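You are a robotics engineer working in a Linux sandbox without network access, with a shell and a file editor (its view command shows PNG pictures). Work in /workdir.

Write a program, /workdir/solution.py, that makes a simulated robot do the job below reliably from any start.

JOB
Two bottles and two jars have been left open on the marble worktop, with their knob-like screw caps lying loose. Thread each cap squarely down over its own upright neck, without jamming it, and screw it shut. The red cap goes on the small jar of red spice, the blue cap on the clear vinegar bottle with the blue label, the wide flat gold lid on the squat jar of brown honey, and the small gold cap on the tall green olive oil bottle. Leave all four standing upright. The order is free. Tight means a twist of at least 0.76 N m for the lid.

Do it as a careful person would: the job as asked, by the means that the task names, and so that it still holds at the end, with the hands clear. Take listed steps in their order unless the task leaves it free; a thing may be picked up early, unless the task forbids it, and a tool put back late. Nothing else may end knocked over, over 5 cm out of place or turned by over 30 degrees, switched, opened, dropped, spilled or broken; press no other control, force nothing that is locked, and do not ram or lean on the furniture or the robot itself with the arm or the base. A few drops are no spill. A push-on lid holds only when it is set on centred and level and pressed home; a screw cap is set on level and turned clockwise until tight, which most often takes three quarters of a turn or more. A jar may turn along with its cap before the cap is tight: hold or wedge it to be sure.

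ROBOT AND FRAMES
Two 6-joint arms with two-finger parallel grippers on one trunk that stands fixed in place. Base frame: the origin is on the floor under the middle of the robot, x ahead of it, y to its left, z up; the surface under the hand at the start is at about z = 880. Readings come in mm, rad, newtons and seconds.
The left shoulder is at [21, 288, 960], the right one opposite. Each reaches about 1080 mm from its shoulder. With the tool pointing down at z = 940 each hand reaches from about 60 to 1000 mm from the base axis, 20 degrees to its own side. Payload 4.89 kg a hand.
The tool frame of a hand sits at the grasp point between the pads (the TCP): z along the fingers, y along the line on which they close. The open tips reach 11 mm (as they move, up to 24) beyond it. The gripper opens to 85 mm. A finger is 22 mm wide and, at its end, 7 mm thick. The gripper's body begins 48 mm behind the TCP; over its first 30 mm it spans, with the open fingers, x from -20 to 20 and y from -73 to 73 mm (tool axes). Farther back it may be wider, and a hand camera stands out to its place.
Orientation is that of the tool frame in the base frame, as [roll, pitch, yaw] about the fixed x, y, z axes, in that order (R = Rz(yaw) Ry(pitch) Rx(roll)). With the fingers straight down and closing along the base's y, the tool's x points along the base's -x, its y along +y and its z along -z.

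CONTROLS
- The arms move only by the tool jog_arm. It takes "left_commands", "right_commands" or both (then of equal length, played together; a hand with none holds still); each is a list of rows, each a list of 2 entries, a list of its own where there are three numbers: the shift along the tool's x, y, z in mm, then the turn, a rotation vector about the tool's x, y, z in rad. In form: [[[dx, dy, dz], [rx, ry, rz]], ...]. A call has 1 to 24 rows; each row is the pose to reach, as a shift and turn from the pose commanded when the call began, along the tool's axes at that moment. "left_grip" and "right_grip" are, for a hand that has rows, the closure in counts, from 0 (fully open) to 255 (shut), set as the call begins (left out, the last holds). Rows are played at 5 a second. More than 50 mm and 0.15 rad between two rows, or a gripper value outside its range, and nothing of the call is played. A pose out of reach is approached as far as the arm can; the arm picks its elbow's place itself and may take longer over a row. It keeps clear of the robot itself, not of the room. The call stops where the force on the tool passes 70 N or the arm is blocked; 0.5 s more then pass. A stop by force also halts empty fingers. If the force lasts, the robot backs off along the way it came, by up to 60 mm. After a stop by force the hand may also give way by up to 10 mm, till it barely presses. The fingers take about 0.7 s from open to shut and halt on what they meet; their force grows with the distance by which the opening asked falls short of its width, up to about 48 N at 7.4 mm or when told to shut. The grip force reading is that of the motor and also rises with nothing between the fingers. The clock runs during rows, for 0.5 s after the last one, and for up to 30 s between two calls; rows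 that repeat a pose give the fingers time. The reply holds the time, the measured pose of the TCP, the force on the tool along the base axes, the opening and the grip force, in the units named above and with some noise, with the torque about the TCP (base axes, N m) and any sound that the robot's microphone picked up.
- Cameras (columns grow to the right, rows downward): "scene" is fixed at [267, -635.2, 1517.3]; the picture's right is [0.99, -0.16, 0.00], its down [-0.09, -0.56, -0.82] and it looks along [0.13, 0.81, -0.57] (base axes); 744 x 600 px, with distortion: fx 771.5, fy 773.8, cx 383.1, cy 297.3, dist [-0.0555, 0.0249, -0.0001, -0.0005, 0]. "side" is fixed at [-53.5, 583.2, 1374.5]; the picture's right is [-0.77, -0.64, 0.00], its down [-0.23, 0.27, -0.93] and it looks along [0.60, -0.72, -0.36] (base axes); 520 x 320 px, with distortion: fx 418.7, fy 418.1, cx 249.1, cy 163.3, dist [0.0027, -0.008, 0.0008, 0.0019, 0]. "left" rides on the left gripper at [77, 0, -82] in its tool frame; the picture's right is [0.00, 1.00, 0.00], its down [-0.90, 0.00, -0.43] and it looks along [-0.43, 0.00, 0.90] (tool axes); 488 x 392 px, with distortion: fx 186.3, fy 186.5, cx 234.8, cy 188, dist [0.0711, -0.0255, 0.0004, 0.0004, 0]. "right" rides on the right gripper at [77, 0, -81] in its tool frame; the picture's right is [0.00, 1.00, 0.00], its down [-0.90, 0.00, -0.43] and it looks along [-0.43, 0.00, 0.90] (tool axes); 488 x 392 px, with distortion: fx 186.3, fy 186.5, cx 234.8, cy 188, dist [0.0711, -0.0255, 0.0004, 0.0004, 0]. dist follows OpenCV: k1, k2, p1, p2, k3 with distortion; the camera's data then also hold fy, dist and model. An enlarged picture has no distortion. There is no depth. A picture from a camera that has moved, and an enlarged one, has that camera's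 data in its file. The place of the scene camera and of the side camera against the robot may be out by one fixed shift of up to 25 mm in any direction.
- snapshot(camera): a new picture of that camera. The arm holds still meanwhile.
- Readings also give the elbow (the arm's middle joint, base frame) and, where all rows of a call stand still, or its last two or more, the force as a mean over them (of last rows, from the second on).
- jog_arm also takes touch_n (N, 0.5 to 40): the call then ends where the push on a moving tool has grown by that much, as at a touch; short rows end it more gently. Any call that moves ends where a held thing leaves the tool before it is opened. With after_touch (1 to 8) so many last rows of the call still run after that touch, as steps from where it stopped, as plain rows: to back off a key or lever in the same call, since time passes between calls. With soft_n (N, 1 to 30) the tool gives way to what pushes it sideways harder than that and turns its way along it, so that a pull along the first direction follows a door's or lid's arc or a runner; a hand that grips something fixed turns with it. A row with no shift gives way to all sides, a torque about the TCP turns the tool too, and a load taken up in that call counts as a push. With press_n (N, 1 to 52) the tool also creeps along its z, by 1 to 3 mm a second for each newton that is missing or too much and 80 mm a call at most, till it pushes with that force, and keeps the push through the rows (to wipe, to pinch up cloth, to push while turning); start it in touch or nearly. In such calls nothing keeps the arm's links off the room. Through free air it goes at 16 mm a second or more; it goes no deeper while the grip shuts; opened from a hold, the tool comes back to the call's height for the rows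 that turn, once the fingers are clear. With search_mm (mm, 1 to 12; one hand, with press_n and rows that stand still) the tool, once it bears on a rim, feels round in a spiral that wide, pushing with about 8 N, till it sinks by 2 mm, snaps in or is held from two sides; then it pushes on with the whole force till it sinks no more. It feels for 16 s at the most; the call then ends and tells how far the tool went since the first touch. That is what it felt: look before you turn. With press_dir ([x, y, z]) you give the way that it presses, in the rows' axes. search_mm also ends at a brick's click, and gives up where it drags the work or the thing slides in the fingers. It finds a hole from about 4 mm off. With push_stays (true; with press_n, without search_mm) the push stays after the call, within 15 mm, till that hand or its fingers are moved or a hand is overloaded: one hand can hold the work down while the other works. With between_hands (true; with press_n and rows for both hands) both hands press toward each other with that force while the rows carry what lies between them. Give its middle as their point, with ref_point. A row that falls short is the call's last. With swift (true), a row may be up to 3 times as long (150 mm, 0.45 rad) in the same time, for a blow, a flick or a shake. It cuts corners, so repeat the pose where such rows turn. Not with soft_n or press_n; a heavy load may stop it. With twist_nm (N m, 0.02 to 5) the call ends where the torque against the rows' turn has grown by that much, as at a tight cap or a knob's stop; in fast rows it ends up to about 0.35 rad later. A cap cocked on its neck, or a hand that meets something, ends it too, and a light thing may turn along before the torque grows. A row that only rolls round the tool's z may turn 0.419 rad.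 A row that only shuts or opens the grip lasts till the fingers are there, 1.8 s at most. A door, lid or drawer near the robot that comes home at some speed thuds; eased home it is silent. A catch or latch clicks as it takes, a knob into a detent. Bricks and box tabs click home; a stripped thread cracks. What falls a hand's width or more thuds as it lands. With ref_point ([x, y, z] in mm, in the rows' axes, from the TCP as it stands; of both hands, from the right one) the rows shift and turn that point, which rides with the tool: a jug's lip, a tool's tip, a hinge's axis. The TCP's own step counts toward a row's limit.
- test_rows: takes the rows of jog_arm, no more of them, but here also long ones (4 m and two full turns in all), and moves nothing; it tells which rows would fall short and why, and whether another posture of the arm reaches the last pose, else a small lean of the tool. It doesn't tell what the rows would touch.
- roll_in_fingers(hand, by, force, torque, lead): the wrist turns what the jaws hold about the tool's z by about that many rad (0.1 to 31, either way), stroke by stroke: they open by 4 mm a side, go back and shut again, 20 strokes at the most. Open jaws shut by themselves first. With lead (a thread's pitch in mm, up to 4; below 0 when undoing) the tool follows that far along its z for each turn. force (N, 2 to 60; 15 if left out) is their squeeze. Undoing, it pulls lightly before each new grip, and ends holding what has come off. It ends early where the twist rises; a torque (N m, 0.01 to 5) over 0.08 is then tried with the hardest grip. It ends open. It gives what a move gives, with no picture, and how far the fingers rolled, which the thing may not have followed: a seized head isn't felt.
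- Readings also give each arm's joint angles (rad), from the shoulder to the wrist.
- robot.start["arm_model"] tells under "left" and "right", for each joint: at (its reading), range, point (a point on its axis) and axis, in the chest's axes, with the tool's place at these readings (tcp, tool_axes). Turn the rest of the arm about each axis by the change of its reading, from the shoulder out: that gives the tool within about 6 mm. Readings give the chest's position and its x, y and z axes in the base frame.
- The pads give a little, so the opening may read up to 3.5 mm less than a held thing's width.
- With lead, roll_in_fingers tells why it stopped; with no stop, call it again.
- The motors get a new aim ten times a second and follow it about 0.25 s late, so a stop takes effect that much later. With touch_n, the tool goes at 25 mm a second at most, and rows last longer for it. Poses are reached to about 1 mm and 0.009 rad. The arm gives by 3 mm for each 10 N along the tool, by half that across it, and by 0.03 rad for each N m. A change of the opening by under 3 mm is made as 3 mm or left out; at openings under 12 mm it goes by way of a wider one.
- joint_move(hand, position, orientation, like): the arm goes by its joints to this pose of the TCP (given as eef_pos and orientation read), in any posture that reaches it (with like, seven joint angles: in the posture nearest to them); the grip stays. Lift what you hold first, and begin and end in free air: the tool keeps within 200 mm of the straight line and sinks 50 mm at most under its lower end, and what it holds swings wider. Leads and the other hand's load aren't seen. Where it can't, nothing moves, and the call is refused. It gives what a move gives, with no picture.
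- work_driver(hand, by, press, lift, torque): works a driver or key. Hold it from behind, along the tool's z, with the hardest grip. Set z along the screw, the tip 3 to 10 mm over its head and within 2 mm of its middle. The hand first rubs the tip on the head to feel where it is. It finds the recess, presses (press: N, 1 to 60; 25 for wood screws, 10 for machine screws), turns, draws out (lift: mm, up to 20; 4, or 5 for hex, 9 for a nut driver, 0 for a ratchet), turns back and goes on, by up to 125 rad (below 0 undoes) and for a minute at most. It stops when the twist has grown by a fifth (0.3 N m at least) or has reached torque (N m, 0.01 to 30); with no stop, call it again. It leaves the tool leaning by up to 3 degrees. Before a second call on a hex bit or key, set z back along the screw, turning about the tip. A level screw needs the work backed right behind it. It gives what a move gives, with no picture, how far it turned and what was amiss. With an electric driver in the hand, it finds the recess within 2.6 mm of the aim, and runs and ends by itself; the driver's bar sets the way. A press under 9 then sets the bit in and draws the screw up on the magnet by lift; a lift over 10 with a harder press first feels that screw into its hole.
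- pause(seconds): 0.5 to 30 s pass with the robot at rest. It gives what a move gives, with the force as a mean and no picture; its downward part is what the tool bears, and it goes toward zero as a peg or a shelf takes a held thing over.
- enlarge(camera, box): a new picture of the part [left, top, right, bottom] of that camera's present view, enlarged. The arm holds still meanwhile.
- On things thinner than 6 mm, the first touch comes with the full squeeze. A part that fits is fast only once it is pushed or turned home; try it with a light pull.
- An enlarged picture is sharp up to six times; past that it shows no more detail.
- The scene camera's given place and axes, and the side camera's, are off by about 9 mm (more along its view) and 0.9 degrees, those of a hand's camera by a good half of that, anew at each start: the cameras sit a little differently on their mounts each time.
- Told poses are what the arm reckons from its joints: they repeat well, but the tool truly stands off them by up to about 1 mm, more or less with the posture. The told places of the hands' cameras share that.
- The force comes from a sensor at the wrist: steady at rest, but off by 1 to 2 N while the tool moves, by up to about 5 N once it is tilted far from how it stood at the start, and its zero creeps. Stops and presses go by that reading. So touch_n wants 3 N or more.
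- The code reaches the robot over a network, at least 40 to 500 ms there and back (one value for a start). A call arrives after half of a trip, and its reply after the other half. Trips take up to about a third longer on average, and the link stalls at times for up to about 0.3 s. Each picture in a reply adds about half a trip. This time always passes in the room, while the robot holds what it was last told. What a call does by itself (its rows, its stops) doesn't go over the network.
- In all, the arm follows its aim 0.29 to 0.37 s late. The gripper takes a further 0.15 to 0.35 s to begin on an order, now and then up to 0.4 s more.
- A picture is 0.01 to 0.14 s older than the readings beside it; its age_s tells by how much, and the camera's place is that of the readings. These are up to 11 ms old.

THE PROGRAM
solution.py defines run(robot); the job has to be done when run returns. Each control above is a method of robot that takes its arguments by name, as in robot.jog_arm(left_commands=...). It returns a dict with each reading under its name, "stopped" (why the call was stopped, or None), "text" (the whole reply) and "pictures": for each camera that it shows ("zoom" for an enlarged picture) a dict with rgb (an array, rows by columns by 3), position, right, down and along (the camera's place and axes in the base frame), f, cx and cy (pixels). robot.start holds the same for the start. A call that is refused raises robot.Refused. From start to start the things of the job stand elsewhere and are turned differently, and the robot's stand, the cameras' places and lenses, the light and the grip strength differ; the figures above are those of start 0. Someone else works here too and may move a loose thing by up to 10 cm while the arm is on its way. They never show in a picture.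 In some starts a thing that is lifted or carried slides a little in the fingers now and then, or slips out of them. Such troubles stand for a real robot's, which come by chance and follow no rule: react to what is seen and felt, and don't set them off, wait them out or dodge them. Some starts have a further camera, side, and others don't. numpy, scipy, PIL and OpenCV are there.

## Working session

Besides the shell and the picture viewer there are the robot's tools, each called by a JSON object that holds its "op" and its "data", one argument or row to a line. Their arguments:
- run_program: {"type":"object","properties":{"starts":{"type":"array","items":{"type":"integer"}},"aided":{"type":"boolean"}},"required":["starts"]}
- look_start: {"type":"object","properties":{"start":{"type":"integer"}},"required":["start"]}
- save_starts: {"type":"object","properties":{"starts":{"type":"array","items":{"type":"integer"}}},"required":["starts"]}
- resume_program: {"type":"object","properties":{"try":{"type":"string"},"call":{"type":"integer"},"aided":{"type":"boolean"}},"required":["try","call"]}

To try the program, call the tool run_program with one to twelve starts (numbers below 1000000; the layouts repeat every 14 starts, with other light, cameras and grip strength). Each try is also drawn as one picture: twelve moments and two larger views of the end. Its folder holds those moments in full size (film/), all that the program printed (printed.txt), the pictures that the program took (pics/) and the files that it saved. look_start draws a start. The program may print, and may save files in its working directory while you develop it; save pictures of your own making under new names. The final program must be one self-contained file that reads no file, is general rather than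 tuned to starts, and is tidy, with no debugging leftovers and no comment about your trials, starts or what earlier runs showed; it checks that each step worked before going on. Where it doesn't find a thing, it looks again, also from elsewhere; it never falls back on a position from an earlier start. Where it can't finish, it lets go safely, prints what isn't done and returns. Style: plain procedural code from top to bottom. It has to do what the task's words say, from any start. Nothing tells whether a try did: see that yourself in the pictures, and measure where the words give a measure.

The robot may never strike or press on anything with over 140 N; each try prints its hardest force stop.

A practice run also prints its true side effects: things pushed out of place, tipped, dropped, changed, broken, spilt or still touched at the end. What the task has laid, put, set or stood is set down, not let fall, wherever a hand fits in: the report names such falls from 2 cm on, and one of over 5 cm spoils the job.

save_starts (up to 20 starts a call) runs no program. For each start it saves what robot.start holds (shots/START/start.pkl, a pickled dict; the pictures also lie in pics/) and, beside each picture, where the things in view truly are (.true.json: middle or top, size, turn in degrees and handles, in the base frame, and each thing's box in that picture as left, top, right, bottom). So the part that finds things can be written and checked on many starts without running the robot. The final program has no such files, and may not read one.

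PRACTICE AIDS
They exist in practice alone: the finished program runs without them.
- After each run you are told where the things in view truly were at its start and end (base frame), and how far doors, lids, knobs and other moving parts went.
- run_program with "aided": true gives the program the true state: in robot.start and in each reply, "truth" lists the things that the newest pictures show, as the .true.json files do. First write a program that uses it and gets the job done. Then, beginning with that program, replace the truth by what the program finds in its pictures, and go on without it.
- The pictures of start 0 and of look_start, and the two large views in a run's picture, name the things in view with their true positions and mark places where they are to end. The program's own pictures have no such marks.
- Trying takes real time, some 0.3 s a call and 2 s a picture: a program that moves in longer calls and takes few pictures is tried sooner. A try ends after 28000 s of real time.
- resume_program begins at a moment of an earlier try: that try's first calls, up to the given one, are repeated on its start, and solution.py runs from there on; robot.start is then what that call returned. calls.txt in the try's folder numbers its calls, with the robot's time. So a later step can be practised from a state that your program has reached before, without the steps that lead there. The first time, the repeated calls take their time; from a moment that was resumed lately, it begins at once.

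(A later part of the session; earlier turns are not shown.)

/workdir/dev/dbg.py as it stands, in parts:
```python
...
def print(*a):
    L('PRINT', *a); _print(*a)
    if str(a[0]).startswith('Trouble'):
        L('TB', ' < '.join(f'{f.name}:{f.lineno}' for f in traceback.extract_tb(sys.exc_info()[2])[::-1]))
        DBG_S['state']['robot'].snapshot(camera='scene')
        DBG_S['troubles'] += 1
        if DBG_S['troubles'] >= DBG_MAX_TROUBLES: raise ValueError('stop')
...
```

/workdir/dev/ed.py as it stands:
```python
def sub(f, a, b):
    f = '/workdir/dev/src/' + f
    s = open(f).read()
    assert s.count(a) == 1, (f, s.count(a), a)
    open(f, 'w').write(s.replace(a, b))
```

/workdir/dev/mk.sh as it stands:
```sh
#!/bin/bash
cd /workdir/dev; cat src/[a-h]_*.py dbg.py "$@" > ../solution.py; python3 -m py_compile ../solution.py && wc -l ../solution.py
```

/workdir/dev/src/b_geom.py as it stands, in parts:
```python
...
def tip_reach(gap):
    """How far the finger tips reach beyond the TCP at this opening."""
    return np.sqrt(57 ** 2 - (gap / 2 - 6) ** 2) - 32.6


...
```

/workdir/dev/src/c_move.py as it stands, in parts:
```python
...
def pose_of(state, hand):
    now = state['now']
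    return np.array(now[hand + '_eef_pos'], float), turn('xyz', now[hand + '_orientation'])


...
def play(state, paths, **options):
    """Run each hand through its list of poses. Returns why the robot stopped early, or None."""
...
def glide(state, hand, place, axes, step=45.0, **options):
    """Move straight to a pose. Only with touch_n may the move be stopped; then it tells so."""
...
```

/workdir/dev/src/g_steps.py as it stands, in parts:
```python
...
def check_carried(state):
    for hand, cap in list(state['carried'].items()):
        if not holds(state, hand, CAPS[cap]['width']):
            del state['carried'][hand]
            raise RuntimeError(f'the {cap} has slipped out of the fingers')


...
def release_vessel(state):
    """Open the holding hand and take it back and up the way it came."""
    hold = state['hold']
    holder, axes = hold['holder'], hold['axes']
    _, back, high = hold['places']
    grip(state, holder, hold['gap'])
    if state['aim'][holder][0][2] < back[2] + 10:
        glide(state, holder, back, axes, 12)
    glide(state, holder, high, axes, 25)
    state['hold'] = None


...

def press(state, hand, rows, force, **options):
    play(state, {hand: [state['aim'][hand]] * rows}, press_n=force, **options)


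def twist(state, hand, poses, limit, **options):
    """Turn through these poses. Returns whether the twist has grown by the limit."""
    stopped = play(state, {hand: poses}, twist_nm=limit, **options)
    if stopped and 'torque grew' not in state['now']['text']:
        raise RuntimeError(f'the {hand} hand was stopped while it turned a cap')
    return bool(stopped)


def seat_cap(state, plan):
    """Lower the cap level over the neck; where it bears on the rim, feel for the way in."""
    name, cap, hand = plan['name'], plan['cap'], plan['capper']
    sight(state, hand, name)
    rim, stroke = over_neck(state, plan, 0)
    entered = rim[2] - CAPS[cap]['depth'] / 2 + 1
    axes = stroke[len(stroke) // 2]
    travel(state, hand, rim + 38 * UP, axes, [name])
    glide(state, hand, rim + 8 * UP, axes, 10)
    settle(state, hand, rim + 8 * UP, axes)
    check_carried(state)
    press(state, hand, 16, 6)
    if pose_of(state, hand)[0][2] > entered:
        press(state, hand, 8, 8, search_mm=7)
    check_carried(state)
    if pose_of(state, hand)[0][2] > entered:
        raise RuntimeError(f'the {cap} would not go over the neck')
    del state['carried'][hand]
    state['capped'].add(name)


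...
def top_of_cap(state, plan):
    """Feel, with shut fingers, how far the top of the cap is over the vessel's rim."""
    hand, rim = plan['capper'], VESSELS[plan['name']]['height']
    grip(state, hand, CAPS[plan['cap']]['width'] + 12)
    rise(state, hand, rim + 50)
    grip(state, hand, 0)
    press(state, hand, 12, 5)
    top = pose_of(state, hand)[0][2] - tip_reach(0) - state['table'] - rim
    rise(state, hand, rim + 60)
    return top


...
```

```bash
cd /workdir/runs; for s in 14 19; do echo == $s; awk '/pick_cap\/shut_on/{p=1} p{print} /seat_cap\/press/{p=0}' 018_start$s/log.txt | grep -E "blue|red|gold|LID|lid\?|shut_on" | cut -c1-250; done
```

```text
== 14
C 61 107.4 pick_cap/shut_on/grip {'right_grip': 255}  (l F1 g85) R[370.2, -99.5, 907.1] y1.47 F[-0.5, 0.2, 0.3] T0.0 g31.3/35 
C 62 108.8 pick_cap/rise/glide   (l F0 g85) R[370.2, -99.4, 950.3] y1.46 F[-0.5, -0.1, -0.8] T-0.01 g31.3/34 blue!(370,-100,932,90,0) 
C 63 113.1 hold_vessel/rest/travel   (l F0 g85) R[410.6, -422.7, 1329.0] y3.14 F[-0.1, 0.2, -0.4] T-0.02 g31.3/34 blue!(410,-423,1311,-174,1) 
C 74 135.7 hold_vessel/sight/travel   (l F6 g85) R[553.8, -184.1, 1200.7] y-2.62 F[0.1, -0.3, 0.2] T-0.01 g31.3/35 blue!(554,-184,1183,-147,1) 
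C 75 136.9 hold_vessel/sight/settle/glide   (l F6 g85) R[552.9, -184.6, 1202.0] y-2.62 F[-0.2, 0.0, -0.4] T-0.01 g31.3/34 blue:(553,-185,1184,-146,1) 
C 76 138.2 hold_vessel/sight/settle/glide   (l F6 g85) R[552.1, -183.7, 1200.8] y-2.62 F[-0.4, -0.1, 0.2] T-0.01 g31.3/35 blue:(552,-184,1183,-146,1) 
C 77 139.4 hold_vessel/sight/settle/glide   (l F6 g85) R[552.9, -184.8, 1201.8] y-2.62 F[-0.2, 0.1, -0.3] T-0.01 g31.3/35 blue:(553,-185,1184,-146,1) 
C 81 148.2 hold_vessel/shut_on/grip {'left_grip': 255}  L[486.3, -219.5, 955.2] y-0.58 F[0.8, 1.0, 5.2] T-0.28 g65.5/34 (r F1 g31) bottle of:(493,-222,997,59,0) 
C 83 150.9 seat_cap/sight/settle/glide   (l F6 g66) R[552.4, -183.7, 1201.0] y-2.62 F[-0.3, 0.0, -0.3] T-0.02 g31.3/35 blue:(552,-184,1183,-146,1) 
C 84 152.1 seat_cap/sight/settle/glide   (l F6 g66) R[552.8, -184.6, 1201.7] y-2.62 F[-0.6, 0.5, -0.3] T-0.02 g31.3/35 blue:(553,-185,1184,-147,0) 
C 85 153.3 seat_cap/sight/settle/glide   (l F6 g66) R[552.8, -184.5, 1201.6] y-2.61 F[-0.6, 0.4, 0.0] T-0.01 g31.3/34 blue:(553,-185,1184,-146,1) 
C 87 155.5 seat_cap/travel   (l F6 g66) R[492.9, -222.3, 1177.4] y-2.92 F[0.1, 0.4, 0.1] T-0.01 g31.3/34 blue!(493,-222,1159,-164,0) 
C 88 157.4 seat_cap/glide   (l F5 g66) R[492.9, -222.2, 1147.7] y-2.92 F[0.1, 0.7, 0.6] T0.0 g31.3/34 blue!(493,-222,1133,-166,0) 
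C 89 161.4 seat_cap/press {'press_n': 6}  (l F5 g66) R[492.8, -221.9, 1124.9] y-2.92 F[-1.0, 0.1, 6.5] T0.0 g31.3/34 blue!(493,-222,1111,-166,0) 
C 141 271.3 pick_cap/shut_on/grip {'left_grip': 255}  L[370.4, 40.1, 906.0] y-3.12 F[-0.3, 0.7, 0.3] T0.01 g39.3/35 (r F0 g85) 
C 142 272.7 pick_cap/rise/glide   L[370.3, 40.1, 950.3] y-3.12 F[-0.4, 0.4, -0.4] T0.0 g39.3/35 (r F0 g85) red!(370,40,933,90,0) 
C 143 277.1 hold_vessel/rest/travel   L[387.1, 542.3, 1329.8] y3.14 F[-0.7, 0.0, 0.0] T0.01 g38.4/35 (r F1 g85) red!(387,542,1313,81,0) 
C 145 280.7 hold_vessel/swing {'hand': 'right', 'like': [-0.19, -0.25, 1.55, 0.69, 0.29, -0.46]}  (l F1 g38) R[439.9, -121.1, 1363.9] y3.08 F[0.0, -0.8, -0.2] T-0.01 g84.8/0 red:(386,542,1313,81,0) 
C 146 282.4 hold_vessel/swing {'hand': 'right', 'like': [0.06, -0.24, 1.66, 0.54, -0.29, -0.33]}  (l F1 g38) R[441.8, -29.6, 1397.8] y3.09 F[-0.4, -1.5, -0.4] T0.0 g84.8/0 red:(387,542,1313,81,0) 
C 154 302.1 hold_vessel/sight/travel   L[445.5, -87.8, 1061.7] y1.57 F[-0.3, 0.4, 0.4] T0.0 g38.4/35 (r F3 g67) red!(445,-87,1049,-12,1) 
C 156 303.6 hold_vessel/settle/glide   (l F1 g38) R[373.9, -37.4, 938.2] y0.33 F[0.6, -2.3, 1.2] T0.39 g66.8/0 red:(446,-87,1049,-12,1) 
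C 160 313.1 hold_vessel/shut_on/grip {'right_grip': 255}  (l F1 g38) R[436.6, -15.2, 937.2] y0.35 F[0.2, -2.6, 2.0] T0.4 g42.0/35 spice jar:(447,-12,930,130,0) red:(445,-87,1049,-12,1) 
C 161 314.5 seat_cap/sight/travel   L[446.2, -88.4, 1061.6] y1.57 F[-0.4, 0.9, -0.3] T0.01 g38.4/34 (r F3 g42) red:(446,-88,1049,-12,1) 
C 162 315.8 seat_cap/sight/settle/glide   L[446.0, -88.3, 1062.9] y1.56 F[-0.7, 1.0, -0.5] T0.0 g38.4/35 (r F4 g42) red:(446,-88,1050,-12,1) 
C 163 317.0 seat_cap/sight/settle/glide   L[446.6, -89.1, 1061.9] y1.57 F[-0.9, 1.0, 0.1] T0.0 g38.4/34 (r F3 g42) red:(447,-89,1049,-12,1) 
C 164 318.2 seat_cap/sight/settle/glide   L[446.0, -88.4, 1061.8] y1.57 F[-0.6, 0.8, -0.2] T0.0 g38.4/35 (r F3 g42) red:(446,-88,1049,-12,1) 
C 166 321.4 seat_cap/travel   L[446.2, -12.2, 1044.1] y2.60 F[0.1, 0.6, 0.5] T-0.01 g38.4/34 (r F3 g42) red!(446,-12,1031,47,1) silicone =(855,70,886,-89,0) 
C 167 323.2 seat_cap/glide   L[447.1, -11.4, 1013.9] y2.60 F[-0.1, 1.1, 0.3] T0.02 g38.4/35 (r F4 g42) red!(447,-11,1001,47,1) 
C 168 324.4 seat_cap/settle/glide   L[447.5, -12.4, 1013.8] y2.61 F[0.2, 0.8, 0.0] T0.01 g38.4/34 (r F3 g42) red:(447,-12,1001,48,1) 
C 169 328.4 seat_cap/press {'press_n': 6}  L[447.1, -12.4, 990.0] y2.61 F[-0.6, 1.7, 6.9] T0.01 g38.4/35 (r F4 g42) red!(447,-12,978,48,0) 
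C 226 445.5 pick_cap/shut_on/grip {'left_grip': 255}  L[381.2, 270.7, 906.7] y-2.70 F[-0.4, 0.5, 1.0] T-0.01 g32.3/35 (r F0 g85) gold:(380,271,890,90,0) 
C 227 447.0 pick_cap/rise/glide   L[380.9, 271.0, 949.7] y-2.70 F[-0.9, -0.2, -0.1] T-0.03 g32.3/35 (r F1 g85) gold!(379,271,933,90,0) 
C 228 450.6 hold_vessel/rest/travel   L[388.1, 542.2, 1329.2] y-3.14 F[-0.2, 0.1, -0.2] T-0.02 g32.3/34 (r F0 g85) gold!(387,542,1312,65,0) 
C 229 452.4 hold_vessel/swing {'hand': 'right', 'like': [-0.43, -0.14, 1.36, 0.71, 0.93, -0.61]}  (l F0 g32) R[451.1, -294.4, 1296.3] y-3.09 F[0.3, 0.0, -0.2] T-0.01 g84.8/0 gold:(386,542,1312,65,0) 
C 233 458.5 hold_vessel/grip {'right_grip': 0}  (l F1 g32) R[494.2, 103.2, 1157.0] y1.22 F[-0.2, -1.0, 0.8] T0.03 g84.8/0 gold:(387,542,1312,65,0) 
C 234 459.7 hold_vessel/glide   (l F1 g32) R[494.2, 103.1, 1152.2] y1.22 F[0.1, -0.8, 0.6] T0.05 g84.8/0 gold:(386,542,1312,65,0) 
C 236 466.2 hold_vessel/glide {'touch_n': 7}  (l F1 g32) R[493.9, 103.3, 1041.7] y1.22 F[0.2, -1.3, 0.6] T0.08 g84.8/0 gold:(387,542,1312,65,0) 
C 237 469.7 hold_vessel/sight/travel   L[561.3, 114.3, 1250.0] y2.10 F[0.0, 0.8, 0.0] T0.0 g32.3/35 (r F1 g85) gold!(560,116,1233,5,0) 
C 239 472.1 hold_vessel/sight/settle/glide   L[560.2, 113.8, 1249.9] y2.09 F[0.0, 0.4, -0.2] T-0.01 g32.3/34 (r F1 g85) gold:(559,115,1233,4,0) 
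C 240 473.4 hold_vessel/sight/settle/glide   L[559.9, 114.6, 1250.5] y2.10 F[0.0, -0.4, 0.6] T-0.01 g32.3/35 (r F1 g85) gold:(559,116,1234,5,0) 
C 245 483.5 hold_vessel/shut_on/grip {'right_grip': 255}  (l F1 g32) R[519.6, 176.1, 1041.4] y1.22 F[0.4, -1.2, 0.5] T0.13 g61.5/35 
C 246 484.9 seat_cap/sight/travel   L[559.0, 116.0, 1250.5] y2.10 F[0.3, -0.3, 0.2] T-0.01 g32.3/35 (r F3 g62) gold:(558,117,1234,5,0) 
C 247 486.2 seat_cap/sight/settle/glide   L[560.2, 115.6, 1250.5] y2.10 F[-0.2, 0.2, 0.4] T-0.01 g32.3/34 (r F2 g62) gold:(560,117,1234,5,0) 
C 249 489.1 seat_cap/travel   L[522.2, 183.1, 1232.6] y3.00 F[0.1, -0.2, 0.1] T0.0 g32.3/35 (r F1 g62) gold!(521,184,1218,56,0) 
C 250 491.0 seat_cap/glide   L[522.2, 183.1, 1202.7] y3.00 F[-0.3, 0.0, 0.4] T0.0 g32.3/34 (r F1 g62) gold!(521,184,1188,56,0) 
C 251 495.0 seat_cap/press {'press_n': 6}  L[522.0, 183.0, 1190.0] y3.00 F[0.2, -0.1, 0.8] T0.0 g32.3/35 (r F3 g62) gold!(521,183,1175,56,0) 
C 325 662.1 pick_cap/shut_on/grip {'right_grip': 255}  (l F1 g85) R[379.9, 150.0, 902.6] y-1.38 F[0.5, 0.0, 0.2] T-0.01 g59.6/35  
C 326 663.5 pick_cap/rise/glide   (l F1 g85) R[380.0, 150.0, 950.6] y-1.38 F[0.4, 0.8, -0.8] T-0.02 g59.6/35 lid?[60.0!(380,150,935,90,0) 
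C 327 668.5 hold_vessel/rest/travel   (l F1 g85) R[385.8, -541.8, 1329.3] y3.14 F[0.2, 0.5, -0.4] T-0.03 g59.6/35 lid?[60.0!(386,-542,1314,-11,0) 
C 339 694.6 hold_vessel/sight/travel   (l F5 g85) R[605.9, 97.3, 1064.7] y3.14 F[0.1, 0.4, 0.2] T-0.02 g59.6/34 lid?[60.0!(606,97,1049,-11,0) 
C 340 695.8 hold_vessel/sight/settle/glide   (l F5 g85) R[606.7, 97.9, 1064.6] y3.14 F[0.0, 0.0, 0.1] T-0.02 g59.6/35 lid?[60.0:(607,98,1049,-11,0) 
C 347 708.2 hold_vessel/shut_on/grip {'left_grip': 255}  L[530.9, 95.0, 937.0] y0.00 F[1.4, 1.9, 5.2] T-0.27 g69.5/35 (r F0 g60) honey jar:(536,96,928,-90,0) 
C 348 710.0 seat_cap/sight/travel   (l F6 g70) R[606.4, 80.7, 1064.4] y2.88 F[0.3, 0.4, -0.1] T-0.01 g59.6/35 lid?[60.0!(607,80,1049,-26,0) 
C 349 711.3 seat_cap/sight/settle/glide   (l F6 g70) R[606.1, 79.3, 1064.8] y2.88 F[-0.4, 0.4, -0.7] T-0.01 g59.6/35 lid?[60.0:(606,79,1049,-26,0) 
C 350 712.5 seat_cap/sight/settle/glide   (l F6 g70) R[605.4, 80.0, 1064.7] y2.88 F[-0.1, 0.0, 0.0] T-0.03 g59.6/34 lid?[60.0:(606,80,1049,-26,0) 
C 351 713.8 seat_cap/sight/settle/glide   (l F6 g70) R[605.4, 80.0, 1064.6] y2.89 F[-0.1, 0.2, -0.1] T-0.03 g59.6/35 lid?[60.0:(606,80,1049,-25,0) 
C 353 716.5 seat_cap/travel   (l F6 g70) R[535.5, 95.7, 1036.0] y-3.00 F[0.1, 0.2, 0.7] T-0.02 g59.6/34 lid?[60.0!(536,96,1020,-3,0) 
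C 354 718.1 seat_cap/glide   (l F6 g70) R[535.6, 95.7, 1005.3] y-3.00 F[-0.2, 0.1, 0.6] T-0.03 g59.6/35 lid?[60.0!(536,96,990,-3,0) 
C 355 719.4 seat_cap/settle/glide   (l F6 g70) R[536.6, 95.8, 1006.2] y-3.00 F[-0.1, 0.8, 0.1] T-0.02 g59.6/34 lid?[60.0:(537,95,991,-3,0) 
C 357 724.6 seat_cap/press {'press_n': 6}  (l F5 g70) R[535.7, 95.7, 991.1] y-3.00 F[-0.4, 1.0, 4.9] T-0.05 g59.6/35 honey jar:(536,95,928,-90,0) lid?[60.0!(536,95,976,-2,0) 
== 19
C 65 104.7 pick_cap/shut_on/grip {'right_grip': 255}  (l F1 g85) R[319.5, -150.2, 906.9] y1.55 F[-0.2, -0.1, 0.8] T0.03 g31.2/34 
C 66 106.1 pick_cap/rise/glide   (l F1 g85) R[319.3, -150.5, 949.8] y1.55 F[-0.2, 0.0, -0.5] T0.0 g31.2/35 blue!(319,-150,932,90,0) 
C 67 110.3 hold_vessel/rest/travel   (l F1 g85) R[386.8, -540.2, 1331.6] y3.14 F[-0.4, 0.1, -0.3] T0.0 g31.2/35 blue!(387,-540,1317,-180,0) 
C 68 112.0 hold_vessel/swing {'hand': 'left', 'like': [-0.41, -0.16, 1.35, 0.86, 0.93, -0.6]}  L[472.0, 296.5, 1309.8] y3.08 F[-1.4, -1.3, 0.3] T0.16 g85.1/0 (r F1 g31) blue:(387,-541,1316,-180,0) 
C 70 115.3 hold_vessel/swing {'hand': 'left', 'like': [0.23, 0.04, 1.44, 0.54, -0.29, -0.32]}  L[486.0, -56.6, 1377.7] y3.02 F[-0.3, -3.7, -0.6] T0.11 g85.1/0 (r F0 g31) blue:(386,-541,1316,-180,0) 
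C 73 119.7 hold_vessel/grip {'left_grip': 0}  L[387.3, -242.3, 1155.8] y-0.83 F[0.8, -1.7, 1.2] T0.06 g85.1/0 (r F1 g31) blue:(386,-541,1317,-180,0) 
C 74 121.7 hold_vessel/glide   L[387.4, -242.4, 1065.4] y-0.83 F[0.0, -1.9, 1.7] T0.15 g85.1/0 (r F0 g31) blue:(387,-541,1317,-180,0) 
C 77 130.9 hold_vessel/sight/travel   (l F2 g85) R[493.5, -247.9, 1203.6] y-2.36 F[-0.2, -0.3, -0.4] T0.02 g31.2/35 blue!(493,-248,1189,-135,0) 
C 78 132.0 hold_vessel/sight/settle/glide   (l F2 g85) R[493.4, -248.8, 1203.7] y-2.35 F[-0.3, -0.1, -0.3] T0.02 g31.2/35 blue:(493,-249,1189,-134,0) 
C 83 141.8 hold_vessel/shut_on/grip {'left_grip': 255}  L[437.5, -301.4, 955.7] y-0.91 F[0.5, -2.6, 1.2] T0.16 g65.2/34 (r F0 g31) bottle of:(442,-307,997,134,0) 
C 86 145.7 seat_cap/travel   (l F2 g65) R[442.1, -306.8, 1177.6] y-3.13 F[0.2, 0.4, -0.4] T0.01 g31.2/35 blue!(442,-307,1166,-179,0) 
C 87 147.5 seat_cap/glide   (l F2 g65) R[442.2, -306.7, 1147.5] y-3.13 F[0.4, 0.1, 0.2] T0.02 g31.2/34 blue!(442,-307,1136,-179,0) 
C 88 151.4 seat_cap/press {'press_n': 6}  (l F2 g65) R[442.3, -306.5, 1122.4] y-3.13 F[1.7, 0.3, 6.8] T0.05 g31.2/35 blue!(442,-307,1110,-179,0) 
C 138 253.8 pick_cap/shut_on/grip {'left_grip': 255}  L[320.4, -10.5, 906.6] y2.88 F[0.4, 0.2, 1.0] T0.0 g38.8/35 (r F0 g85) 
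C 139 255.2 pick_cap/rise/glide   L[320.4, -10.3, 950.3] y2.88 F[0.2, -0.2, -0.1] T-0.01 g38.8/35 (r F0 g85) red!(320,-10,933,90,0) 
C 140 259.7 hold_vessel/rest/travel   L[386.9, 542.3, 1329.0] y3.14 F[0.1, -0.3, 0.3] T0.0 g38.8/34 (r F1 g85) red!(386,542,1312,105,0) 
C 146 269.4 hold_vessel/swing {'hand': 'right', 'like': [0.62, -0.44, 2.15, -0.0, -1.84, 0.04]}  (l F1 g39) R[365.1, -117.4, 1156.6] y0.35 F[0.8, 0.0, -1.5] T0.17 g85.1/0 red:(387,542,1312,105,0) 
C 148 272.9 hold_vessel/glide   (l F1 g39) R[365.3, -116.9, 1047.9] y0.35 F[0.8, -0.2, -1.1] T0.18 g67.3/0 red:(386,542,1312,105,0) 
C 149 277.9 hold_vessel/glide {'touch_n': 7}  (l F1 g39) R[365.4, -116.7, 947.4] y0.35 F[1.0, 0.1, -1.5] T0.15 g67.3/0 red:(387,542,1312,105,0) 
C 150 279.2 hold_vessel/glide {'touch_n': 7}  (l F0 g39) R[365.2, -116.8, 937.9] y0.36 F[1.0, -0.4, -1.4] T0.21 g67.3/0 red:(386,542,1312,105,0) 
C 151 283.9 hold_vessel/sight/travel   L[432.8, -166.5, 1058.1] y1.57 F[0.8, 0.2, 0.7] T0.0 g38.4/35 (r F2 g67) red!(432,-166,1047,12,1) 
C 152 285.0 hold_vessel/sight/settle/glide   L[432.8, -167.3, 1059.1] y1.57 F[0.5, 0.5, 0.4] T0.0 g38.4/35 (r F2 g67) red:(433,-167,1048,12,1) 
C 153 286.2 hold_vessel/sight/settle/glide   L[433.8, -166.3, 1059.2] y1.57 F[0.2, 0.0, 0.4] T-0.01 g38.4/35 (r F2 g67) red:(434,-166,1048,12,1) 
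C 154 287.4 hold_vessel/sight/settle/glide   L[433.0, -167.7, 1058.0] y1.57 F[0.5, 0.3, 0.6] T0.0 g38.4/35 (r F2 g67) red:(433,-167,1047,12,1) 
C 159 296.7 hold_vessel/shut_on/grip {'right_grip': 255}  (l F1 g38) R[428.1, -93.3, 937.6] y0.34 F[0.6, 0.0, -1.8] T0.15 g42.4/35 
C 160 298.1 seat_cap/sight/travel   L[432.9, -166.3, 1058.1] y1.57 F[0.3, 0.0, 0.6] T0.0 g38.4/35 (r F2 g42) red:(433,-166,1047,12,1) 
C 161 299.3 seat_cap/sight/settle/glide   L[433.8, -166.8, 1059.2] y1.57 F[0.5, -0.2, 0.5] T-0.01 g38.4/35 (r F2 g42) red:(434,-166,1048,12,1) 
C 162 300.5 seat_cap/sight/settle/glide   L[434.1, -165.7, 1058.1] y1.57 F[-0.1, -0.5, 0.6] T0.0 g38.4/35 (r F2 g42) red:(434,-165,1047,12,1) 
C 163 301.6 seat_cap/sight/settle/glide   L[433.0, -165.8, 1058.9] y1.57 F[0.0, 0.1, 0.0] T-0.01 g38.4/35 (r F2 g42) red:(433,-165,1048,12,1) 
C 165 304.6 seat_cap/travel   L[439.0, -90.1, 1044.3] y2.49 F[-0.1, -0.6, 0.9] T0.0 g38.4/35 (r F2 g42) red!(439,-90,1033,65,1) 
C 166 306.4 seat_cap/glide   L[439.1, -90.3, 1013.9] y2.49 F[0.3, -0.3, 1.3] T0.01 g38.4/34 (r F2 g42) red!(439,-90,1003,65,1) 
C 167 310.3 seat_cap/press {'press_n': 6}  L[439.3, -90.0, 998.3] y2.49 F[0.4, -0.4, 1.2] T-0.01 g38.4/35 (r F2 g42) red!(439,-90,987,65,1) 
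```

```bash
cd /workdir/runs; cat > ../dev/slides.py <<'EOF'
import re,sys,glob,numpy as np
for d in sys.argv[1:]:
    out=[]; cur=None
    for l in open(d+'/log.txt'):
        if 'pick_cap/rise' in l or 'seat_cap/travel' in l or 'seat_cap/glide' in l:
            m=re.search(r'[LR]\[([-\d.]+), ([-\d.]+), ([-\d.]+)\] y([-\d.]+)',l); t=re.search(r'(blue|red|gold|LID|lid\?\[60.0)!\(([-\d,]+)\)',l)
            if not t: continue
            p=np.array([float(x) for x in m.groups()[:3]]); y=float(m.group(4)); c=np.array([float(x) for x in t.group(2).split(',')])
            o=c[:3]-p; ox=o[0]*np.cos(y)+o[1]*np.sin(y); oy=o[0]*np.sin(y)-o[1]*np.cos(y)
            s=f'({ox:.0f},{oy:.0f},{-o[2]:.0f},t{c[4]:.0f})'
            if 'pick_cap' in l: out.append(' | '+t.group(1)[:4]+s)
            elif 'glide' in l: out.append('>'+s)
    print(d[4:],''.join(out))
EOF
python3 ../dev/slides.py 017_* 018_*
```

```text
start3 
start4 
start5 
start14  | blue(-1,-0,18,t0)>(-0,0,15,t0) | red(0,-0,17,t0)>(0,0,13,t1) | gold(2,1,17,t0)>(1,1,15,t0) | lid?(0,-0,16,t0)>(-0,0,15,t0)
start15  | blue(0,1,17,t0)>(-0,0,18,t0) | red(-0,-0,17,t0)>(0,1,16,t0) | gold(-0,-0,16,t0)>(0,0,16,t0) | lid?(-0,0,14,t0)>(-1,0,14,t0)
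start18  | blue(0,0,17,t0)>(0,0,17,t0) | blue(1,0,18,t0)>(0,-0,18,t0) | red(-0,-0,17,t0)>(-0,-0,17,t0) | gold(0,1,17,t0)>(-0,-0,17,t0) | lid?(-0,-0,15,t0)>(1,-0,14,t1) | lid?(0,0,15,t0)>(0,0,15,t0)
start19  | blue(0,-0,18,t0)>(0,-0,12,t0) | red(0,0,17,t0)>(0,0,11,t1)
start20  | blue(1,-0,17,t0)>(0,-0,17,t0)
start21  | blue(-0,-0,18,t0)>(0,0,17,t0) | red(-0,-0,17,t0)>(-1,-0,17,t0) | gold(-0,0,16,t0)>(-0,0,16,t0) | lid?(0,0,16,t0)>(0,-0,16,t0)
start22  | blue(-1,-0,19,t0)>(-0,0,19,t1) | red(-0,-0,17,t0) | red(0,0,18,t0)>(-0,0,18,t1) | red(1,0,18,t0)>(0,1,18,t0) | gold(1,-1,17,t0)
start23  | blue(-1,-1,18,t0)>(0,-0,17,t0) | red(0,-0,16,t0)>(0,-0,17,t0) | gold(-0,0,17,t0)>(0,-0,18,t0) | lid?(1,-0,15,t0)>(0,-0,16,t0)
start24  | blue(-1,0,17,t0) | blue(-0,0,18,t0)>(-0,0,13,t1) | red(-0,-0,16,t0)>(0,-0,17,t0) | gold(0,0,16,t0)>(0,-0,9,t0) | lid?(-0,0,15,t0)>(-0,0,15,t0)
start25  | blue(0,-0,18,t0)>(0,-0,19,t0) | blue(-0,-0,18,t0)>(-0,-0,18,t0) | blue(-0,0,19,t0)>(0,0,18,t0) | red(-1,-1,18,t0)>(0,0,18,t1) | gold(-1,1,17,t0)>(-1,1,17,t0)
start26  | blue(-1,-0,17,t0)>(0,-1,18,t0) | red(-0,-1,17,t0)>(0,0,17,t0) | gold(0,-0,16,t0)>(1,-1,16,t0)
start27  | blue(-1,-0,19,t0)>(-1,-1,19,t0) | red(-0,0,18,t0)>(0,-0,18,t0) | gold(0,-1,18,t0)>(0,0,17,t0) | lid?(-0,-1,16,t0)>(2,-0,16,t1)
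```

```bash
cd /workdir/runs; for d in 018_*; do echo "== $d"; grep -E "^PRINT Trouble|^TB" $d/log.txt | cut -c1-170; done; for d in 018_*; do echo "== $d $(grep -oE '(bottle of|spice jar|honey jar|olive oil|[a-z ]{9})!\([^)]*\)' $d/log.txt | grep -vE 'blue|red|gold' | tr '\n' ' ' | cut -c1-300)"; done
```

```text
== 018_start14
== 018_start15
== 018_start18
PRINT Trouble: the blue cap does not sit squarely
TB close_vessel:1144 < next_step:1185 < one_round:1202 < run:1212
PRINT Trouble: the gold lid does not sit squarely
TB close_vessel:1144 < next_step:1185 < one_round:1202 < run:1212
== 018_start19
PRINT Trouble: the red cap does not sit squarely
TB close_vessel:1144 < next_step:1185 < one_round:1202 < run:1212
PRINT Trouble: the fingers missed the red cap
TB shut_on:905 < regrip:1086 < take_cap_off:1162 < next_step:1185 < one_round:1202 < run:1212
PRINT Trouble: the fingers missed the red cap
TB shut_on:905 < regrip:1086 < take_cap_off:1162 < next_step:1185 < one_round:1202 < run:1212
PRINT Trouble: the fingers missed the red cap
TB shut_on:905 < regrip:1086 < take_cap_off:1162 < next_step:1185 < one_round:1202 < run:1212
== 018_start20
PRINT Trouble: the blue cap does not sit squarely
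TB close_vessel:1144 < next_step:1185 < one_round:1202 < run:1212
PRINT Trouble: the fingers missed the blue cap
TB shut_on:905 < regrip:1086 < take_cap_off:1162 < next_step:1185 < one_round:1202 < run:1212
PRINT Trouble: the fingers missed the blue cap
TB shut_on:905 < regrip:1086 < take_cap_off:1162 < next_step:1185 < one_round:1202 < run:1212
PRINT Trouble: the fingers missed the blue cap
TB shut_on:905 < regrip:1086 < take_cap_off:1162 < next_step:1185 < one_round:1202 < run:1212
== 018_start21
PRINT Trouble: the gold lid does not sit squarely
TB close_vessel:1144 < next_step:1185 < one_round:1202 < run:1212
PRINT Trouble: the fingers missed the gold lid
TB shut_on:905 < regrip:1086 < take_cap_off:1162 < next_step:1185 < one_round:1202 < run:1212
PRINT Trouble: the fingers missed the gold lid
TB shut_on:905 < regrip:1086 < take_cap_off:1162 < next_step:1185 < one_round:1202 < run:1212
PRINT Trouble: the fingers missed the gold lid
TB shut_on:905 < regrip:1086 < take_cap_off:1162 < next_step:1185 < one_round:1202 < run:1212
== 018_start22
PRINT Trouble: an arm fell short of its pose
TB play:244 < glide:261 < hold_vessel:988 < close_vessel:1140 < next_step:1185 < one_round:1202 < run:1212
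PRINT Trouble: the red cap does not sit squarely
TB close_vessel:1144 < next_step:1185 < one_round:1202 < run:1212
PRINT Trouble: an arm fell short of its pose
TB play:244 < glide:261 < hold_vessel:988 < close_vessel:1140 < next_step:1185 < one_round:1202 < run:1212
PRINT Trouble: an arm fell short of its pose
TB play:244 < glide:261 < release_vessel:1010 < withdraw:1024 < one_round:1192 < run:1212
== 018_start23
== 018_start24
PRINT Trouble: an arm fell short of its pose
TB play:244 < glide:261 < hold_vessel:988 < close_vessel:1140 < next_step:1185 < one_round:1202 < run:1212
== 018_start25
PRINT Trouble: the blue cap does not sit squarely
TB close_vessel:1144 < next_step:1185 < one_round:1202 < run:1212
PRINT Trouble: the blue cap does not sit squarely
TB close_vessel:1144 < next_step:1185 < one_round:1202 < run:1212
PRINT Trouble: the fingers missed the blue cap
TB shut_on:905 < regrip:1086 < take_cap_off:1162 < next_step:1185 < one_round:1202 < run:1212
PRINT Trouble: the small gold cap does not sit squarely
TB close_vessel:1144 < next_step:1185 < one_round:1202 < run:1212
== 018_start26
PRINT Trouble: the small gold cap does not sit squarely
TB close_vessel:1144 < next_step:1185 < one_round:1202 < run:1212
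PRINT Trouble: the fingers missed the small gold cap
TB shut_on:905 < regrip:1086 < take_cap_off:1162 < next_step:1185 < one_round:1202 < run:1212
PRINT Trouble: the fingers missed the small gold cap
TB shut_on:905 < regrip:1086 < take_cap_off:1162 < next_step:1185 < one_round:1202 < run:1212
PRINT Trouble: the fingers missed the small gold cap
TB shut_on:905 < regrip:1086 < take_cap_off:1162 < next_step:1185 < one_round:1202 < run:1212
== 018_start27
== 018_start14 olive oil!(509,223,1031,-110,0) 
== 018_start15 peeled ga!(801,-436,893,172,0) peeled ga!(784,-463,893,84,0) peeled ga!(801,-436,893,172,0) peeled ga!(784,-463,893,84,0) 
== 018_start18 
== 018_start19 peeled ga!(751,-386,893,172,0) peeled ga!(734,-413,893,84,0) peeled ga!(751,-386,893,172,0) peeled ga!(734,-413,893,84,0) peeled ga!(751,-386,893,172,0) 
== 018_start20 
== 018_start21 
== 018_start22 
== 018_start23 
== 018_start24 olive oil!(444,226,1031,-175,0) 
== 018_start25 
== 018_start26 
== 018_start27 
```

```bash
cd /workdir/runs; for d in 018_*; do echo "== $d $(grep -E '^FIND' $d/log.txt | grep -E 'cap|lid' | awk -F'[][]' '{print substr($1,6,4) "[" $2 "]"}' | tr -s ' ' | head -14 | tr '\n' ' ')"; done; cat 018_start20/printed.txt | tail -30 | cut -c1-250
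```

```text
== 018_start14 blue[ 370. -100.2] red [370.1 39.6] gold[379.2 149.6] smal[380.5 269.8] red [369.3 39.1] gold[379. 149.] smal[379. 269.3] gold[379.1 149.1] smal[379.3 269.2] gold[378.9 148.9] gold[378.8 148.9] 
== 018_start15 blue[ 369.7 -201. ] red [369.4 -60.7] gold[379.3 49.2] smal[379.8 169.5] red [368.7 -60.5] gold[378.6 48.6] smal[379.3 169.2] gold[378.4 48.6] smal[379.6 169.1] gold[378.4 48.7] 
== 018_start18 blue[ 370.6 -150. ] red [370.7 -10.4] gold[379.8 99.4] smal[380.5 220. ] red [370. -10.5] gold[379.3 99.3] smal[380.1 220.6] red [369.9 -10.7] gold[379.3 99.5] smal[380. 220.4] blue[ 369.7 -171.2] red [369.9 -10.5] gold[379.5 99.1] smal[379.8 220.4] 
== 018_start19 blue[ 320.8 -150.8] red [320.5 -10.9] gold[331.3 99. ] smal[330.9 218.8] red [319.8 -11.5] gold[330.2 98.4] smal[329.9 218.4] gold[330.4 98.7] smal[330.3 218.2] gold[330.7 98.6] smal[330.3 218.5] gold[330.3 98.6] smal[330.1 218.4] 
== 018_start20 blue[ 319.4 -200.5] red [318.9 -60.9] gold[329.4 49.4] smal[329.1 169.5] red [318.9 -61.2] gold[329. 48.8] smal[329.1 168.8] red [318.9 -61.3] gold[329.3 48.8] smal[329.2 168.8] red [318.7 -61.1] gold[329. 48.8] smal[328.9 168.9] 
== 018_start21 blue[ 369.4 -100.1] red [369.3 39.5] gold[379. 149.9] smal[379.8 270.2] red [368.9 39.8] gold[378.7 149.8] smal[380.3 270. ] gold[379. 149.8] smal[379.7 270.3] gold[378.7 149.7] 
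== 018_start22 blue[ 320.5 -200.3] red [320.3 -60.1] gold[330.3 49.9] smal[330.5 170. ] red [320.1 -59.9] gold[330.4 50.1] smal[330.4 170. ] gold[330.1 50.1] smal[330.5 170.2] red [320.4 -60.2] gold[330. 50.] smal[330.7 170. ] gold[330.4 50.2] smal[330.8 170. ] 
== 018_start23 blue[ 370.5 -149.9] red [370.1 -9.8] gold[379.4 100. ] smal[379.9 220.6] red [369.2 -10.2] gold[378.9 99.5] smal[379.6 220.2] gold[379. 99.9] smal[379.3 220.1] gold[378.8 99.5] 
== 018_start24 blue[ 320.8 -150.9] red [320.6 -11.4] gold[330.6 98.8] smal[329.9 218.9] red [320.1 -11.4] gold[330.4 98.5] smal[329.9 219. ] blue[ 320.9 -152.2] red [320.3 -11.4] gold[330.6 98.9] smal[329.5 219.1] red [320.1 -11.4] gold[330.4 98.8] smal[329.7 219. ] 
== 018_start25 blue[ 319.8 -200.6] red [319.1 -61.1] gold[329.3 48.9] smal[330. 168.8] red [319.5 -61.3] gold[329.7 48.3] smal[330.1 168.1] red [319.5 -61.2] gold[329.2 48.6] smal[329.9 168.4] blue[ 320.7 -241.2] red [319.2 -61.4] gold[330. 48.5] smal[330.1 168.4] 
== 018_start26 blue[ 320.7 -150.3] red [320.4 -10.4] gold[331. 99.3] smal[330.4 219.8] red [319.8 -10.6] gold[330.5 98.9] smal[329.9 219.4] gold[330.5 99.1] smal[330.4 219.4] gold[329.8 99.2] gold[330.4 98.9] gold[330.4 99.2] 
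== 018_start27 blue[ 318.9 -149.8] red [318.3 -10.5] gold[328.6 99.2] smal[329.1 219.3] red [318.7 -11. ] gold[328.9 98.9] smal[329.1 218.8] gold[328.9 98.8] smal[328.9 218.6] gold[328.9 98.8] 
Trouble: the blue cap does not sit squarely
Trouble: the fingers missed the blue cap
Trouble: the fingers missed the blue cap
Trouble: the fingers missed the blue cap
ile "solution.py", line 1215, in run
    print('Trouble:', trouble)
    ~~~~~^^^^^^^^^^^^^^^^^^^^^
  File "solution.py", line 1235, in print
    if DBG_S['troubles'] >= DBG_MAX_TROUBLES: raise ValueError('stop')
                                              ^^^^^^^^^^^^^^^^^^^^^^^^
ValueError: stop
```

```bash
cd /workdir/runs; ls 018_start14 018_start14/film; grep -E "tighten|TIGHTEN|screw_down/twist" 018_start14/log.txt | cut -c1-260; tail -5 018_start14/calls.txt
```

```text
018_start14:
calls.txt
film
film.png
log.txt
pics
printed.txt
solution.py
views.pkl

018_start14/film:
00_0s.png
01_34s.png
02_81s.png
03_113s.png
04_145s.png
05_210s.png
06_262s.png
07_371s.png
08_459s.png
09_569s.png
10_783s.png
11_838s.png
C 95 176.7 screw_down/twist {'twist_nm': 0.15, 'press_n': 6}  (l F6 g66) R[493.0, -222.3, 1125.5] y1.96 F[-1.2, 0.0, 6.4] T0.03 g31.3/35 bottle of:(493,-222,997,59,0) blue:(493,-222,1109,34,0) 
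C 102 193.2 screw_down/twist {'twist_nm': 0.15, 'press_n': 6}  (l F6 g66) R[492.4, -222.0, 1126.4] y3.10 F[0.0, 0.6, -0.1] T-0.22 g31.3/34 bottle of:(493,-222,997,59,0) blue:(493,-222,1108,-60,0) ['stopped in row 14 (right hand): TWIST']
C 106 204.4 screw_down/tighten/twist {'twist_nm': 0.82}  (l F6 g66) R[492.9, -222.2, 1127.1] y-1.66 F[0.2, 0.0, 0.6] T0.3 g30.9/35 bottle of:(492,-222,997,58,0) blue:(492,-222,1108,-69,0) 
C 107 208.3 screw_down/tighten/twist {'twist_nm': 0.5}  (l F6 g66) R[492.9, -222.2, 1127.1] y-1.80 F[0.1, -0.7, 0.2] T0.35 g30.9/35 blue:(492,-222,1108,-77,0) 
C 108 210.0 screw_down/tighten/twist {'twist_nm': 0.45}  (l F6 g66) R[492.6, -222.1, 1127.0] y-1.82 F[-1.0, -0.2, 0.2] T0.17 g30.9/35 bottle of:(492,-222,997,57,0) blue:(492,-222,1108,-78,0) ['stopped in row 4 (right hand): TWIST']
TIGHTEN True
C 175 343.2 screw_down/twist {'twist_nm': 0.15, 'press_n': 6}  L[447.1, -12.2, 991.2] y1.21 F[0.3, -1.1, 4.8] T0.04 g38.9/35 (r F2 g42) red:(447,-12,976,-113,0) 
C 182 360.0 screw_down/twist {'twist_nm': 0.15, 'press_n': 6}  L[447.7, -12.3, 992.5] y2.41 F[-0.5, 0.0, 0.8] T-0.19 g38.9/35 (r F3 g42) red:(448,-12,975,156,0) ['stopped in row 14 (left hand): TWIST']
C 186 371.4 screw_down/tighten/twist {'twist_nm': 0.82}  L[447.4, -11.8, 993.7] y-2.40 F[0.2, -1.3, 0.2] T0.31 g38.9/35 (r F3 g42) red:(447,-12,975,148,0) 
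C 187 375.3 screw_down/tighten/twist {'twist_nm': 0.51}  L[447.4, -12.3, 993.6] y-2.55 F[-1.3, -0.3, 0.0] T0.43 g38.9/35 (r F2 g42) spice jar:(447,-12,930,126,0) red:(447,-12,975,140,0) 
C 188 379.1 screw_down/tighten/twist {'twist_nm': 0.39}  L[447.5, -12.3, 993.6] y-2.69 F[0.6, -0.4, 0.2] T0.67 g38.9/34 (r F3 g42) spice jar:(447,-12,930,124,0) red:(447,-12,975,132,0) 
C 189 380.4 screw_down/tighten/twist {'twist_nm': 0.15}  L[447.3, -12.1, 993.6] y-2.70 F[-0.3, -0.5, 0.0] T0.08 g38.9/34 (r F3 g41) red:(447,-12,975,131,0) ['stopped in row 3 (left hand): TWIST']
TIGHTEN True
C 260 530.8 screw_down/twist {'twist_nm': 0.15, 'press_n': 6}  L[522.0, 183.0, 1178.8] y1.60 F[0.7, -0.5, 6.8] T0.03 g32.3/34 (r F2 g62) gold:(522,183,1163,-104,0) 
C 266 545.6 screw_down/twist {'twist_nm': 0.15, 'press_n': 6}  L[521.8, 182.6, 1178.5] y2.76 F[0.3, -0.1, 0.4] T-0.29 g32.3/35 (r F2 g62) gold:(522,183,1162,162,0) ['stopped in row 14 (left hand): TWIST']
C 270 556.2 screw_down/tighten/twist {'twist_nm': 0.82}  L[522.0, 183.0, 1180.2] y-2.00 F[-0.3, -0.1, 0.8] T0.42 g32.3/35 (r F1 g62) olive oil:(522,183,1024,-111,0) gold:(522,183,1162,154,0) 
C 271 560.0 screw_down/tighten/twist {'twist_nm': 0.39}  L[522.1, 183.0, 1180.1] y-2.15 F[-0.4, -0.4, 0.0] T0.52 g32.3/35 (r F1 g62) gold:(522,183,1162,145,0) 
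C 272 564.3 screw_down/tighten/twist {'twist_nm': 0.29}  L[522.2, 183.0, 1180.0] y-2.29 F[0.3, -0.3, 0.4] T0.53 g32.3/34 (r F1 g62) gold:(522,183,1162,144,0) 
TIGHTEN True
C 365 740.7 screw_down/twist {'twist_nm': 0.15, 'press_n': 6}  (l F5 g70) R[536.0, 95.6, 987.5] y2.45 F[0.8, 0.6, 6.3] T0.05 g59.2/34 honey jar:(536,95,928,-90,0) lid?[60.0:(536,95,975,-98,0) 
C 370 754.8 screw_down/twist {'twist_nm': 0.15, 'press_n': 6}  (l F5 g70) R[536.1, 95.6, 987.5] y2.45 F[2.7, 0.9, 6.3] T0.05 g58.4/35 honey jar:(536,95,928,-90,0) lid?[60.0:(536,95,973,166,0) 
C 376 768.5 screw_down/twist {'twist_nm': 0.15, 'press_n': 6}  (l F5 g70) R[536.3, 96.1, 988.4] y-3.13 F[0.3, 1.2, -0.2] T-0.47 g59.2/34 honey jar:(536,96,928,-89,0) lid?[60.0:(536,96,973,111,0) ['stopped in row 9 (right hand): TWIST']
C 383 782.6 screw_down/tighten/twist {'twist_nm': 1.1}  (l F6 g70) R[536.1, 95.8, 989.0] y-2.28 F[0.7, -0.4, 0.9] T0.73 g58.8/34 honey jar:(536,95,928,-91,0) lid?[60.0:(536,95,973,103,0) 
C 384 788.4 screw_down/tighten/twist {'twist_nm': 0.34}  (l F5 g70) R[536.0, 95.8, 988.9] y-2.40 F[-0.2, 1.3, 0.6] T0.08 g58.8/35 honey jar:(536,95,928,-92,0) lid?[60.0:(536,95,973,96,0) ['stopped in row 14 (right hand): TWIST']
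TIGHTEN True
408 831.3 s jog_arm
409 831.5 s enlarge
410 831.7 s enlarge
411 835.9 s jog_arm
412 837.9 s jog_arm
```

```bash
cd /workdir/dev; grep -il -E "crack|thud|click" ../runs/018_*/log.txt; python3 - <<'EOF'
from ed import sub
sub('g_steps.py', '''def press(state, hand, rows, force, **options):
    play(state, {hand: [state['aim'][hand]] * rows}, press_n=force, **options)
''', '''def press(state, hand, rows, force, **options):
    """Creep down and push for the time of so many rows. Returns how high the TCP then is."""
    play(state, {hand: [state['aim'][hand]] * rows}, press_n=force, **options)
    return pose_of(state, hand)[0][2]


def sink(state, hand, lowest):
    """Creep down until the hand bears on something, or is under the lowest height. Returns how high it then is."""
    before, height = np.inf, pose_of(state, hand)[0][2]
    while lowest < height < before - 1:
        before, height = height, press(state, hand, 8, 6)
    return height
''')
sub('g_steps.py', '''    press(state, hand, 16, 6)
    if pose_of(state, hand)[0][2] > entered:
        press(state, hand, 8, 8, search_mm=7)
    check_carried(state)
    if pose_of(state, hand)[0][2] > entered:
        raise RuntimeError(f'the {cap} would not go over the neck')
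''', '''    height = sink(state, hand, rim[2] - 28)
    if height > entered:
        height = press(state, hand, 8, 8, search_mm=7)
    check_carried(state)
    if not rim[2] - 28 < height < entered:
        raise RuntimeError(f'the {cap} would not go over the neck')
''')
sub('g_steps.py', '''    press(state, hand, 12, 5)
    top = pose_of(state, hand)[0][2] - tip_reach(0) - state['table'] - rim
''', '''    on_rim = state['table'] + rim + tip_reach(0)
    top = sink(state, hand, on_rim - 4) - on_rim
''')
sub('g_steps.py', '''    if state['aim'][holder][0][2] < back[2] + 10:
        glide(state, holder, back, axes, 12)
''', '''    glide(state, holder, np.append(back[:2], max(back[2], state['aim'][holder][0][2])), axes, 12)
''')
EOF
grep -n "release_vessel" -A10 src/g_steps.py | head -30; grep -h "settle/glide" ../runs/018_start23/log.txt | wc -l; grep -c "^C" ../runs/018_start23/log.txt; awk '/^C/{n=$4; sub(/\/.*/,"",n); t=$3; d[n]+=t-p; c[n]++; p=t} END{for(k in d) print k, c[k], d[k]}' ../runs/018_start23/log.txt | sort -k3 -n -r
```

```text
108:def release_vessel(state):
109-    """Open the holding hand and take it back and up the way it came."""
110-    hold = state['hold']
111-    holder, axes = hold['holder'], hold['axes']
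112-    _, back, high = hold['places']
113-    grip(state, holder, hold['gap'])
114-    glide(state, holder, np.append(back[:2], max(back[2], state['aim'][holder][0][2])), axes, 12)
115-    glide(state, holder, high, axes, 25)
116-    state['hold'] = None
117-
118-
--
128:        release_vessel(state)
129-    for hand in sorted(HANDS, key=lambda hand: points_down(state, hand)):
130-        rest(state, hand)
131-    check_carried(state)
132-
133-
134-# ---------------------------------------------------------------- screwing a cap on
135-
136-def over_neck(state, plan, bottom):
137-    """The TCP for fingers round a cap whose lower edge is that high over the rim, and the tool axes of a stroke."""
138-    name = plan['name']
64
403
rest 5 1367
withdraw 49 861.3
screw_down 89 214.7
pick_cap 37 165.6
hold_vessel 77 156.2
seat_cap 35 55.5
top_of_cap 20 35.6
calibrate 21 0
trim_mount 24 -111.8
survey 46 -1973.2
```

```bash
cd /workdir/dev; (OMP_NUM_THREADS=1 timeout 500 python3 fake.py 0 6,jam 9,slip > /tmp/f1.txt 2>&1 &); OMP_NUM_THREADS=1 timeout 500 python3 fake.py 12,rim 10,refuse 8 > /tmp/f2.txt 2>&1; sleep 15; cat /tmp/f1.txt /tmp/f2.txt | cut -c1-250
```

```text
== 0
The blue cap is tight on the vinegar bottle.
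The red cap is tight on the spice jar.
The small gold cap is tight on the oil bottle.
The gold lid is tight on the honey jar.
calls 286 time 728 dict_keys(['vinegar bottle', 'spice jar', 'oil bottle', 'honey jar']) []
== 6,jam
Trouble: the blue cap binds too early
The blue cap is tight on the vinegar bottle.
The red cap is tight on the spice jar.
The small gold cap is tight on the oil bottle.
The gold lid is tight on the honey jar.
calls 383 time 972 dict_keys(['vinegar bottle', 'spice jar', 'oil bottle', 'honey jar']) []
== 9,slip
Trouble: the right hand was stopped on its way
Trouble: the blue cap has slipped out of the fingers
The blue cap is tight on the vinegar bottle.
The red cap is tight on the spice jar.
The small gold cap is tight on the oil bottle.
The gold lid is tight on the honey jar.
calls 284 time 724 dict_keys(['vinegar bottle', 'spice jar', 'oil bottle', 'honey jar']) []
== 12,rim
Trouble: the blue cap would not go over the neck
The blue cap is tight on the vinegar bottle.
The red cap is tight on the spice jar.
The small gold cap is tight on the oil bottle.
The gold lid is tight on the honey jar.
calls 334 time 854 dict_keys(['vinegar bottle', 'spice jar', 'oil bottle', 'honey jar']) []
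== 10,refuse
Trouble: no way
The blue cap is tight on the vinegar bottle.
The red cap is tight on the spice jar.
The small gold cap is tight on the oil bottle.
The gold lid is tight on the honey jar.
calls 334 time 876 dict_keys(['vinegar bottle', 'spice jar', 'oil bottle', 'honey jar']) []
== 8
The blue cap is tight on the vinegar bottle.
The red cap is tight on the spice jar.
The small gold cap is tight on the oil bottle.
The gold lid is tight on the honey jar.
calls 271 time 692 dict_keys(['vinegar bottle', 'spice jar', 'oil bottle', 'honey jar']) []
```

```bash
cd /workdir/dev; ./mk.sh
```

```text
1319 ../solution.py
```

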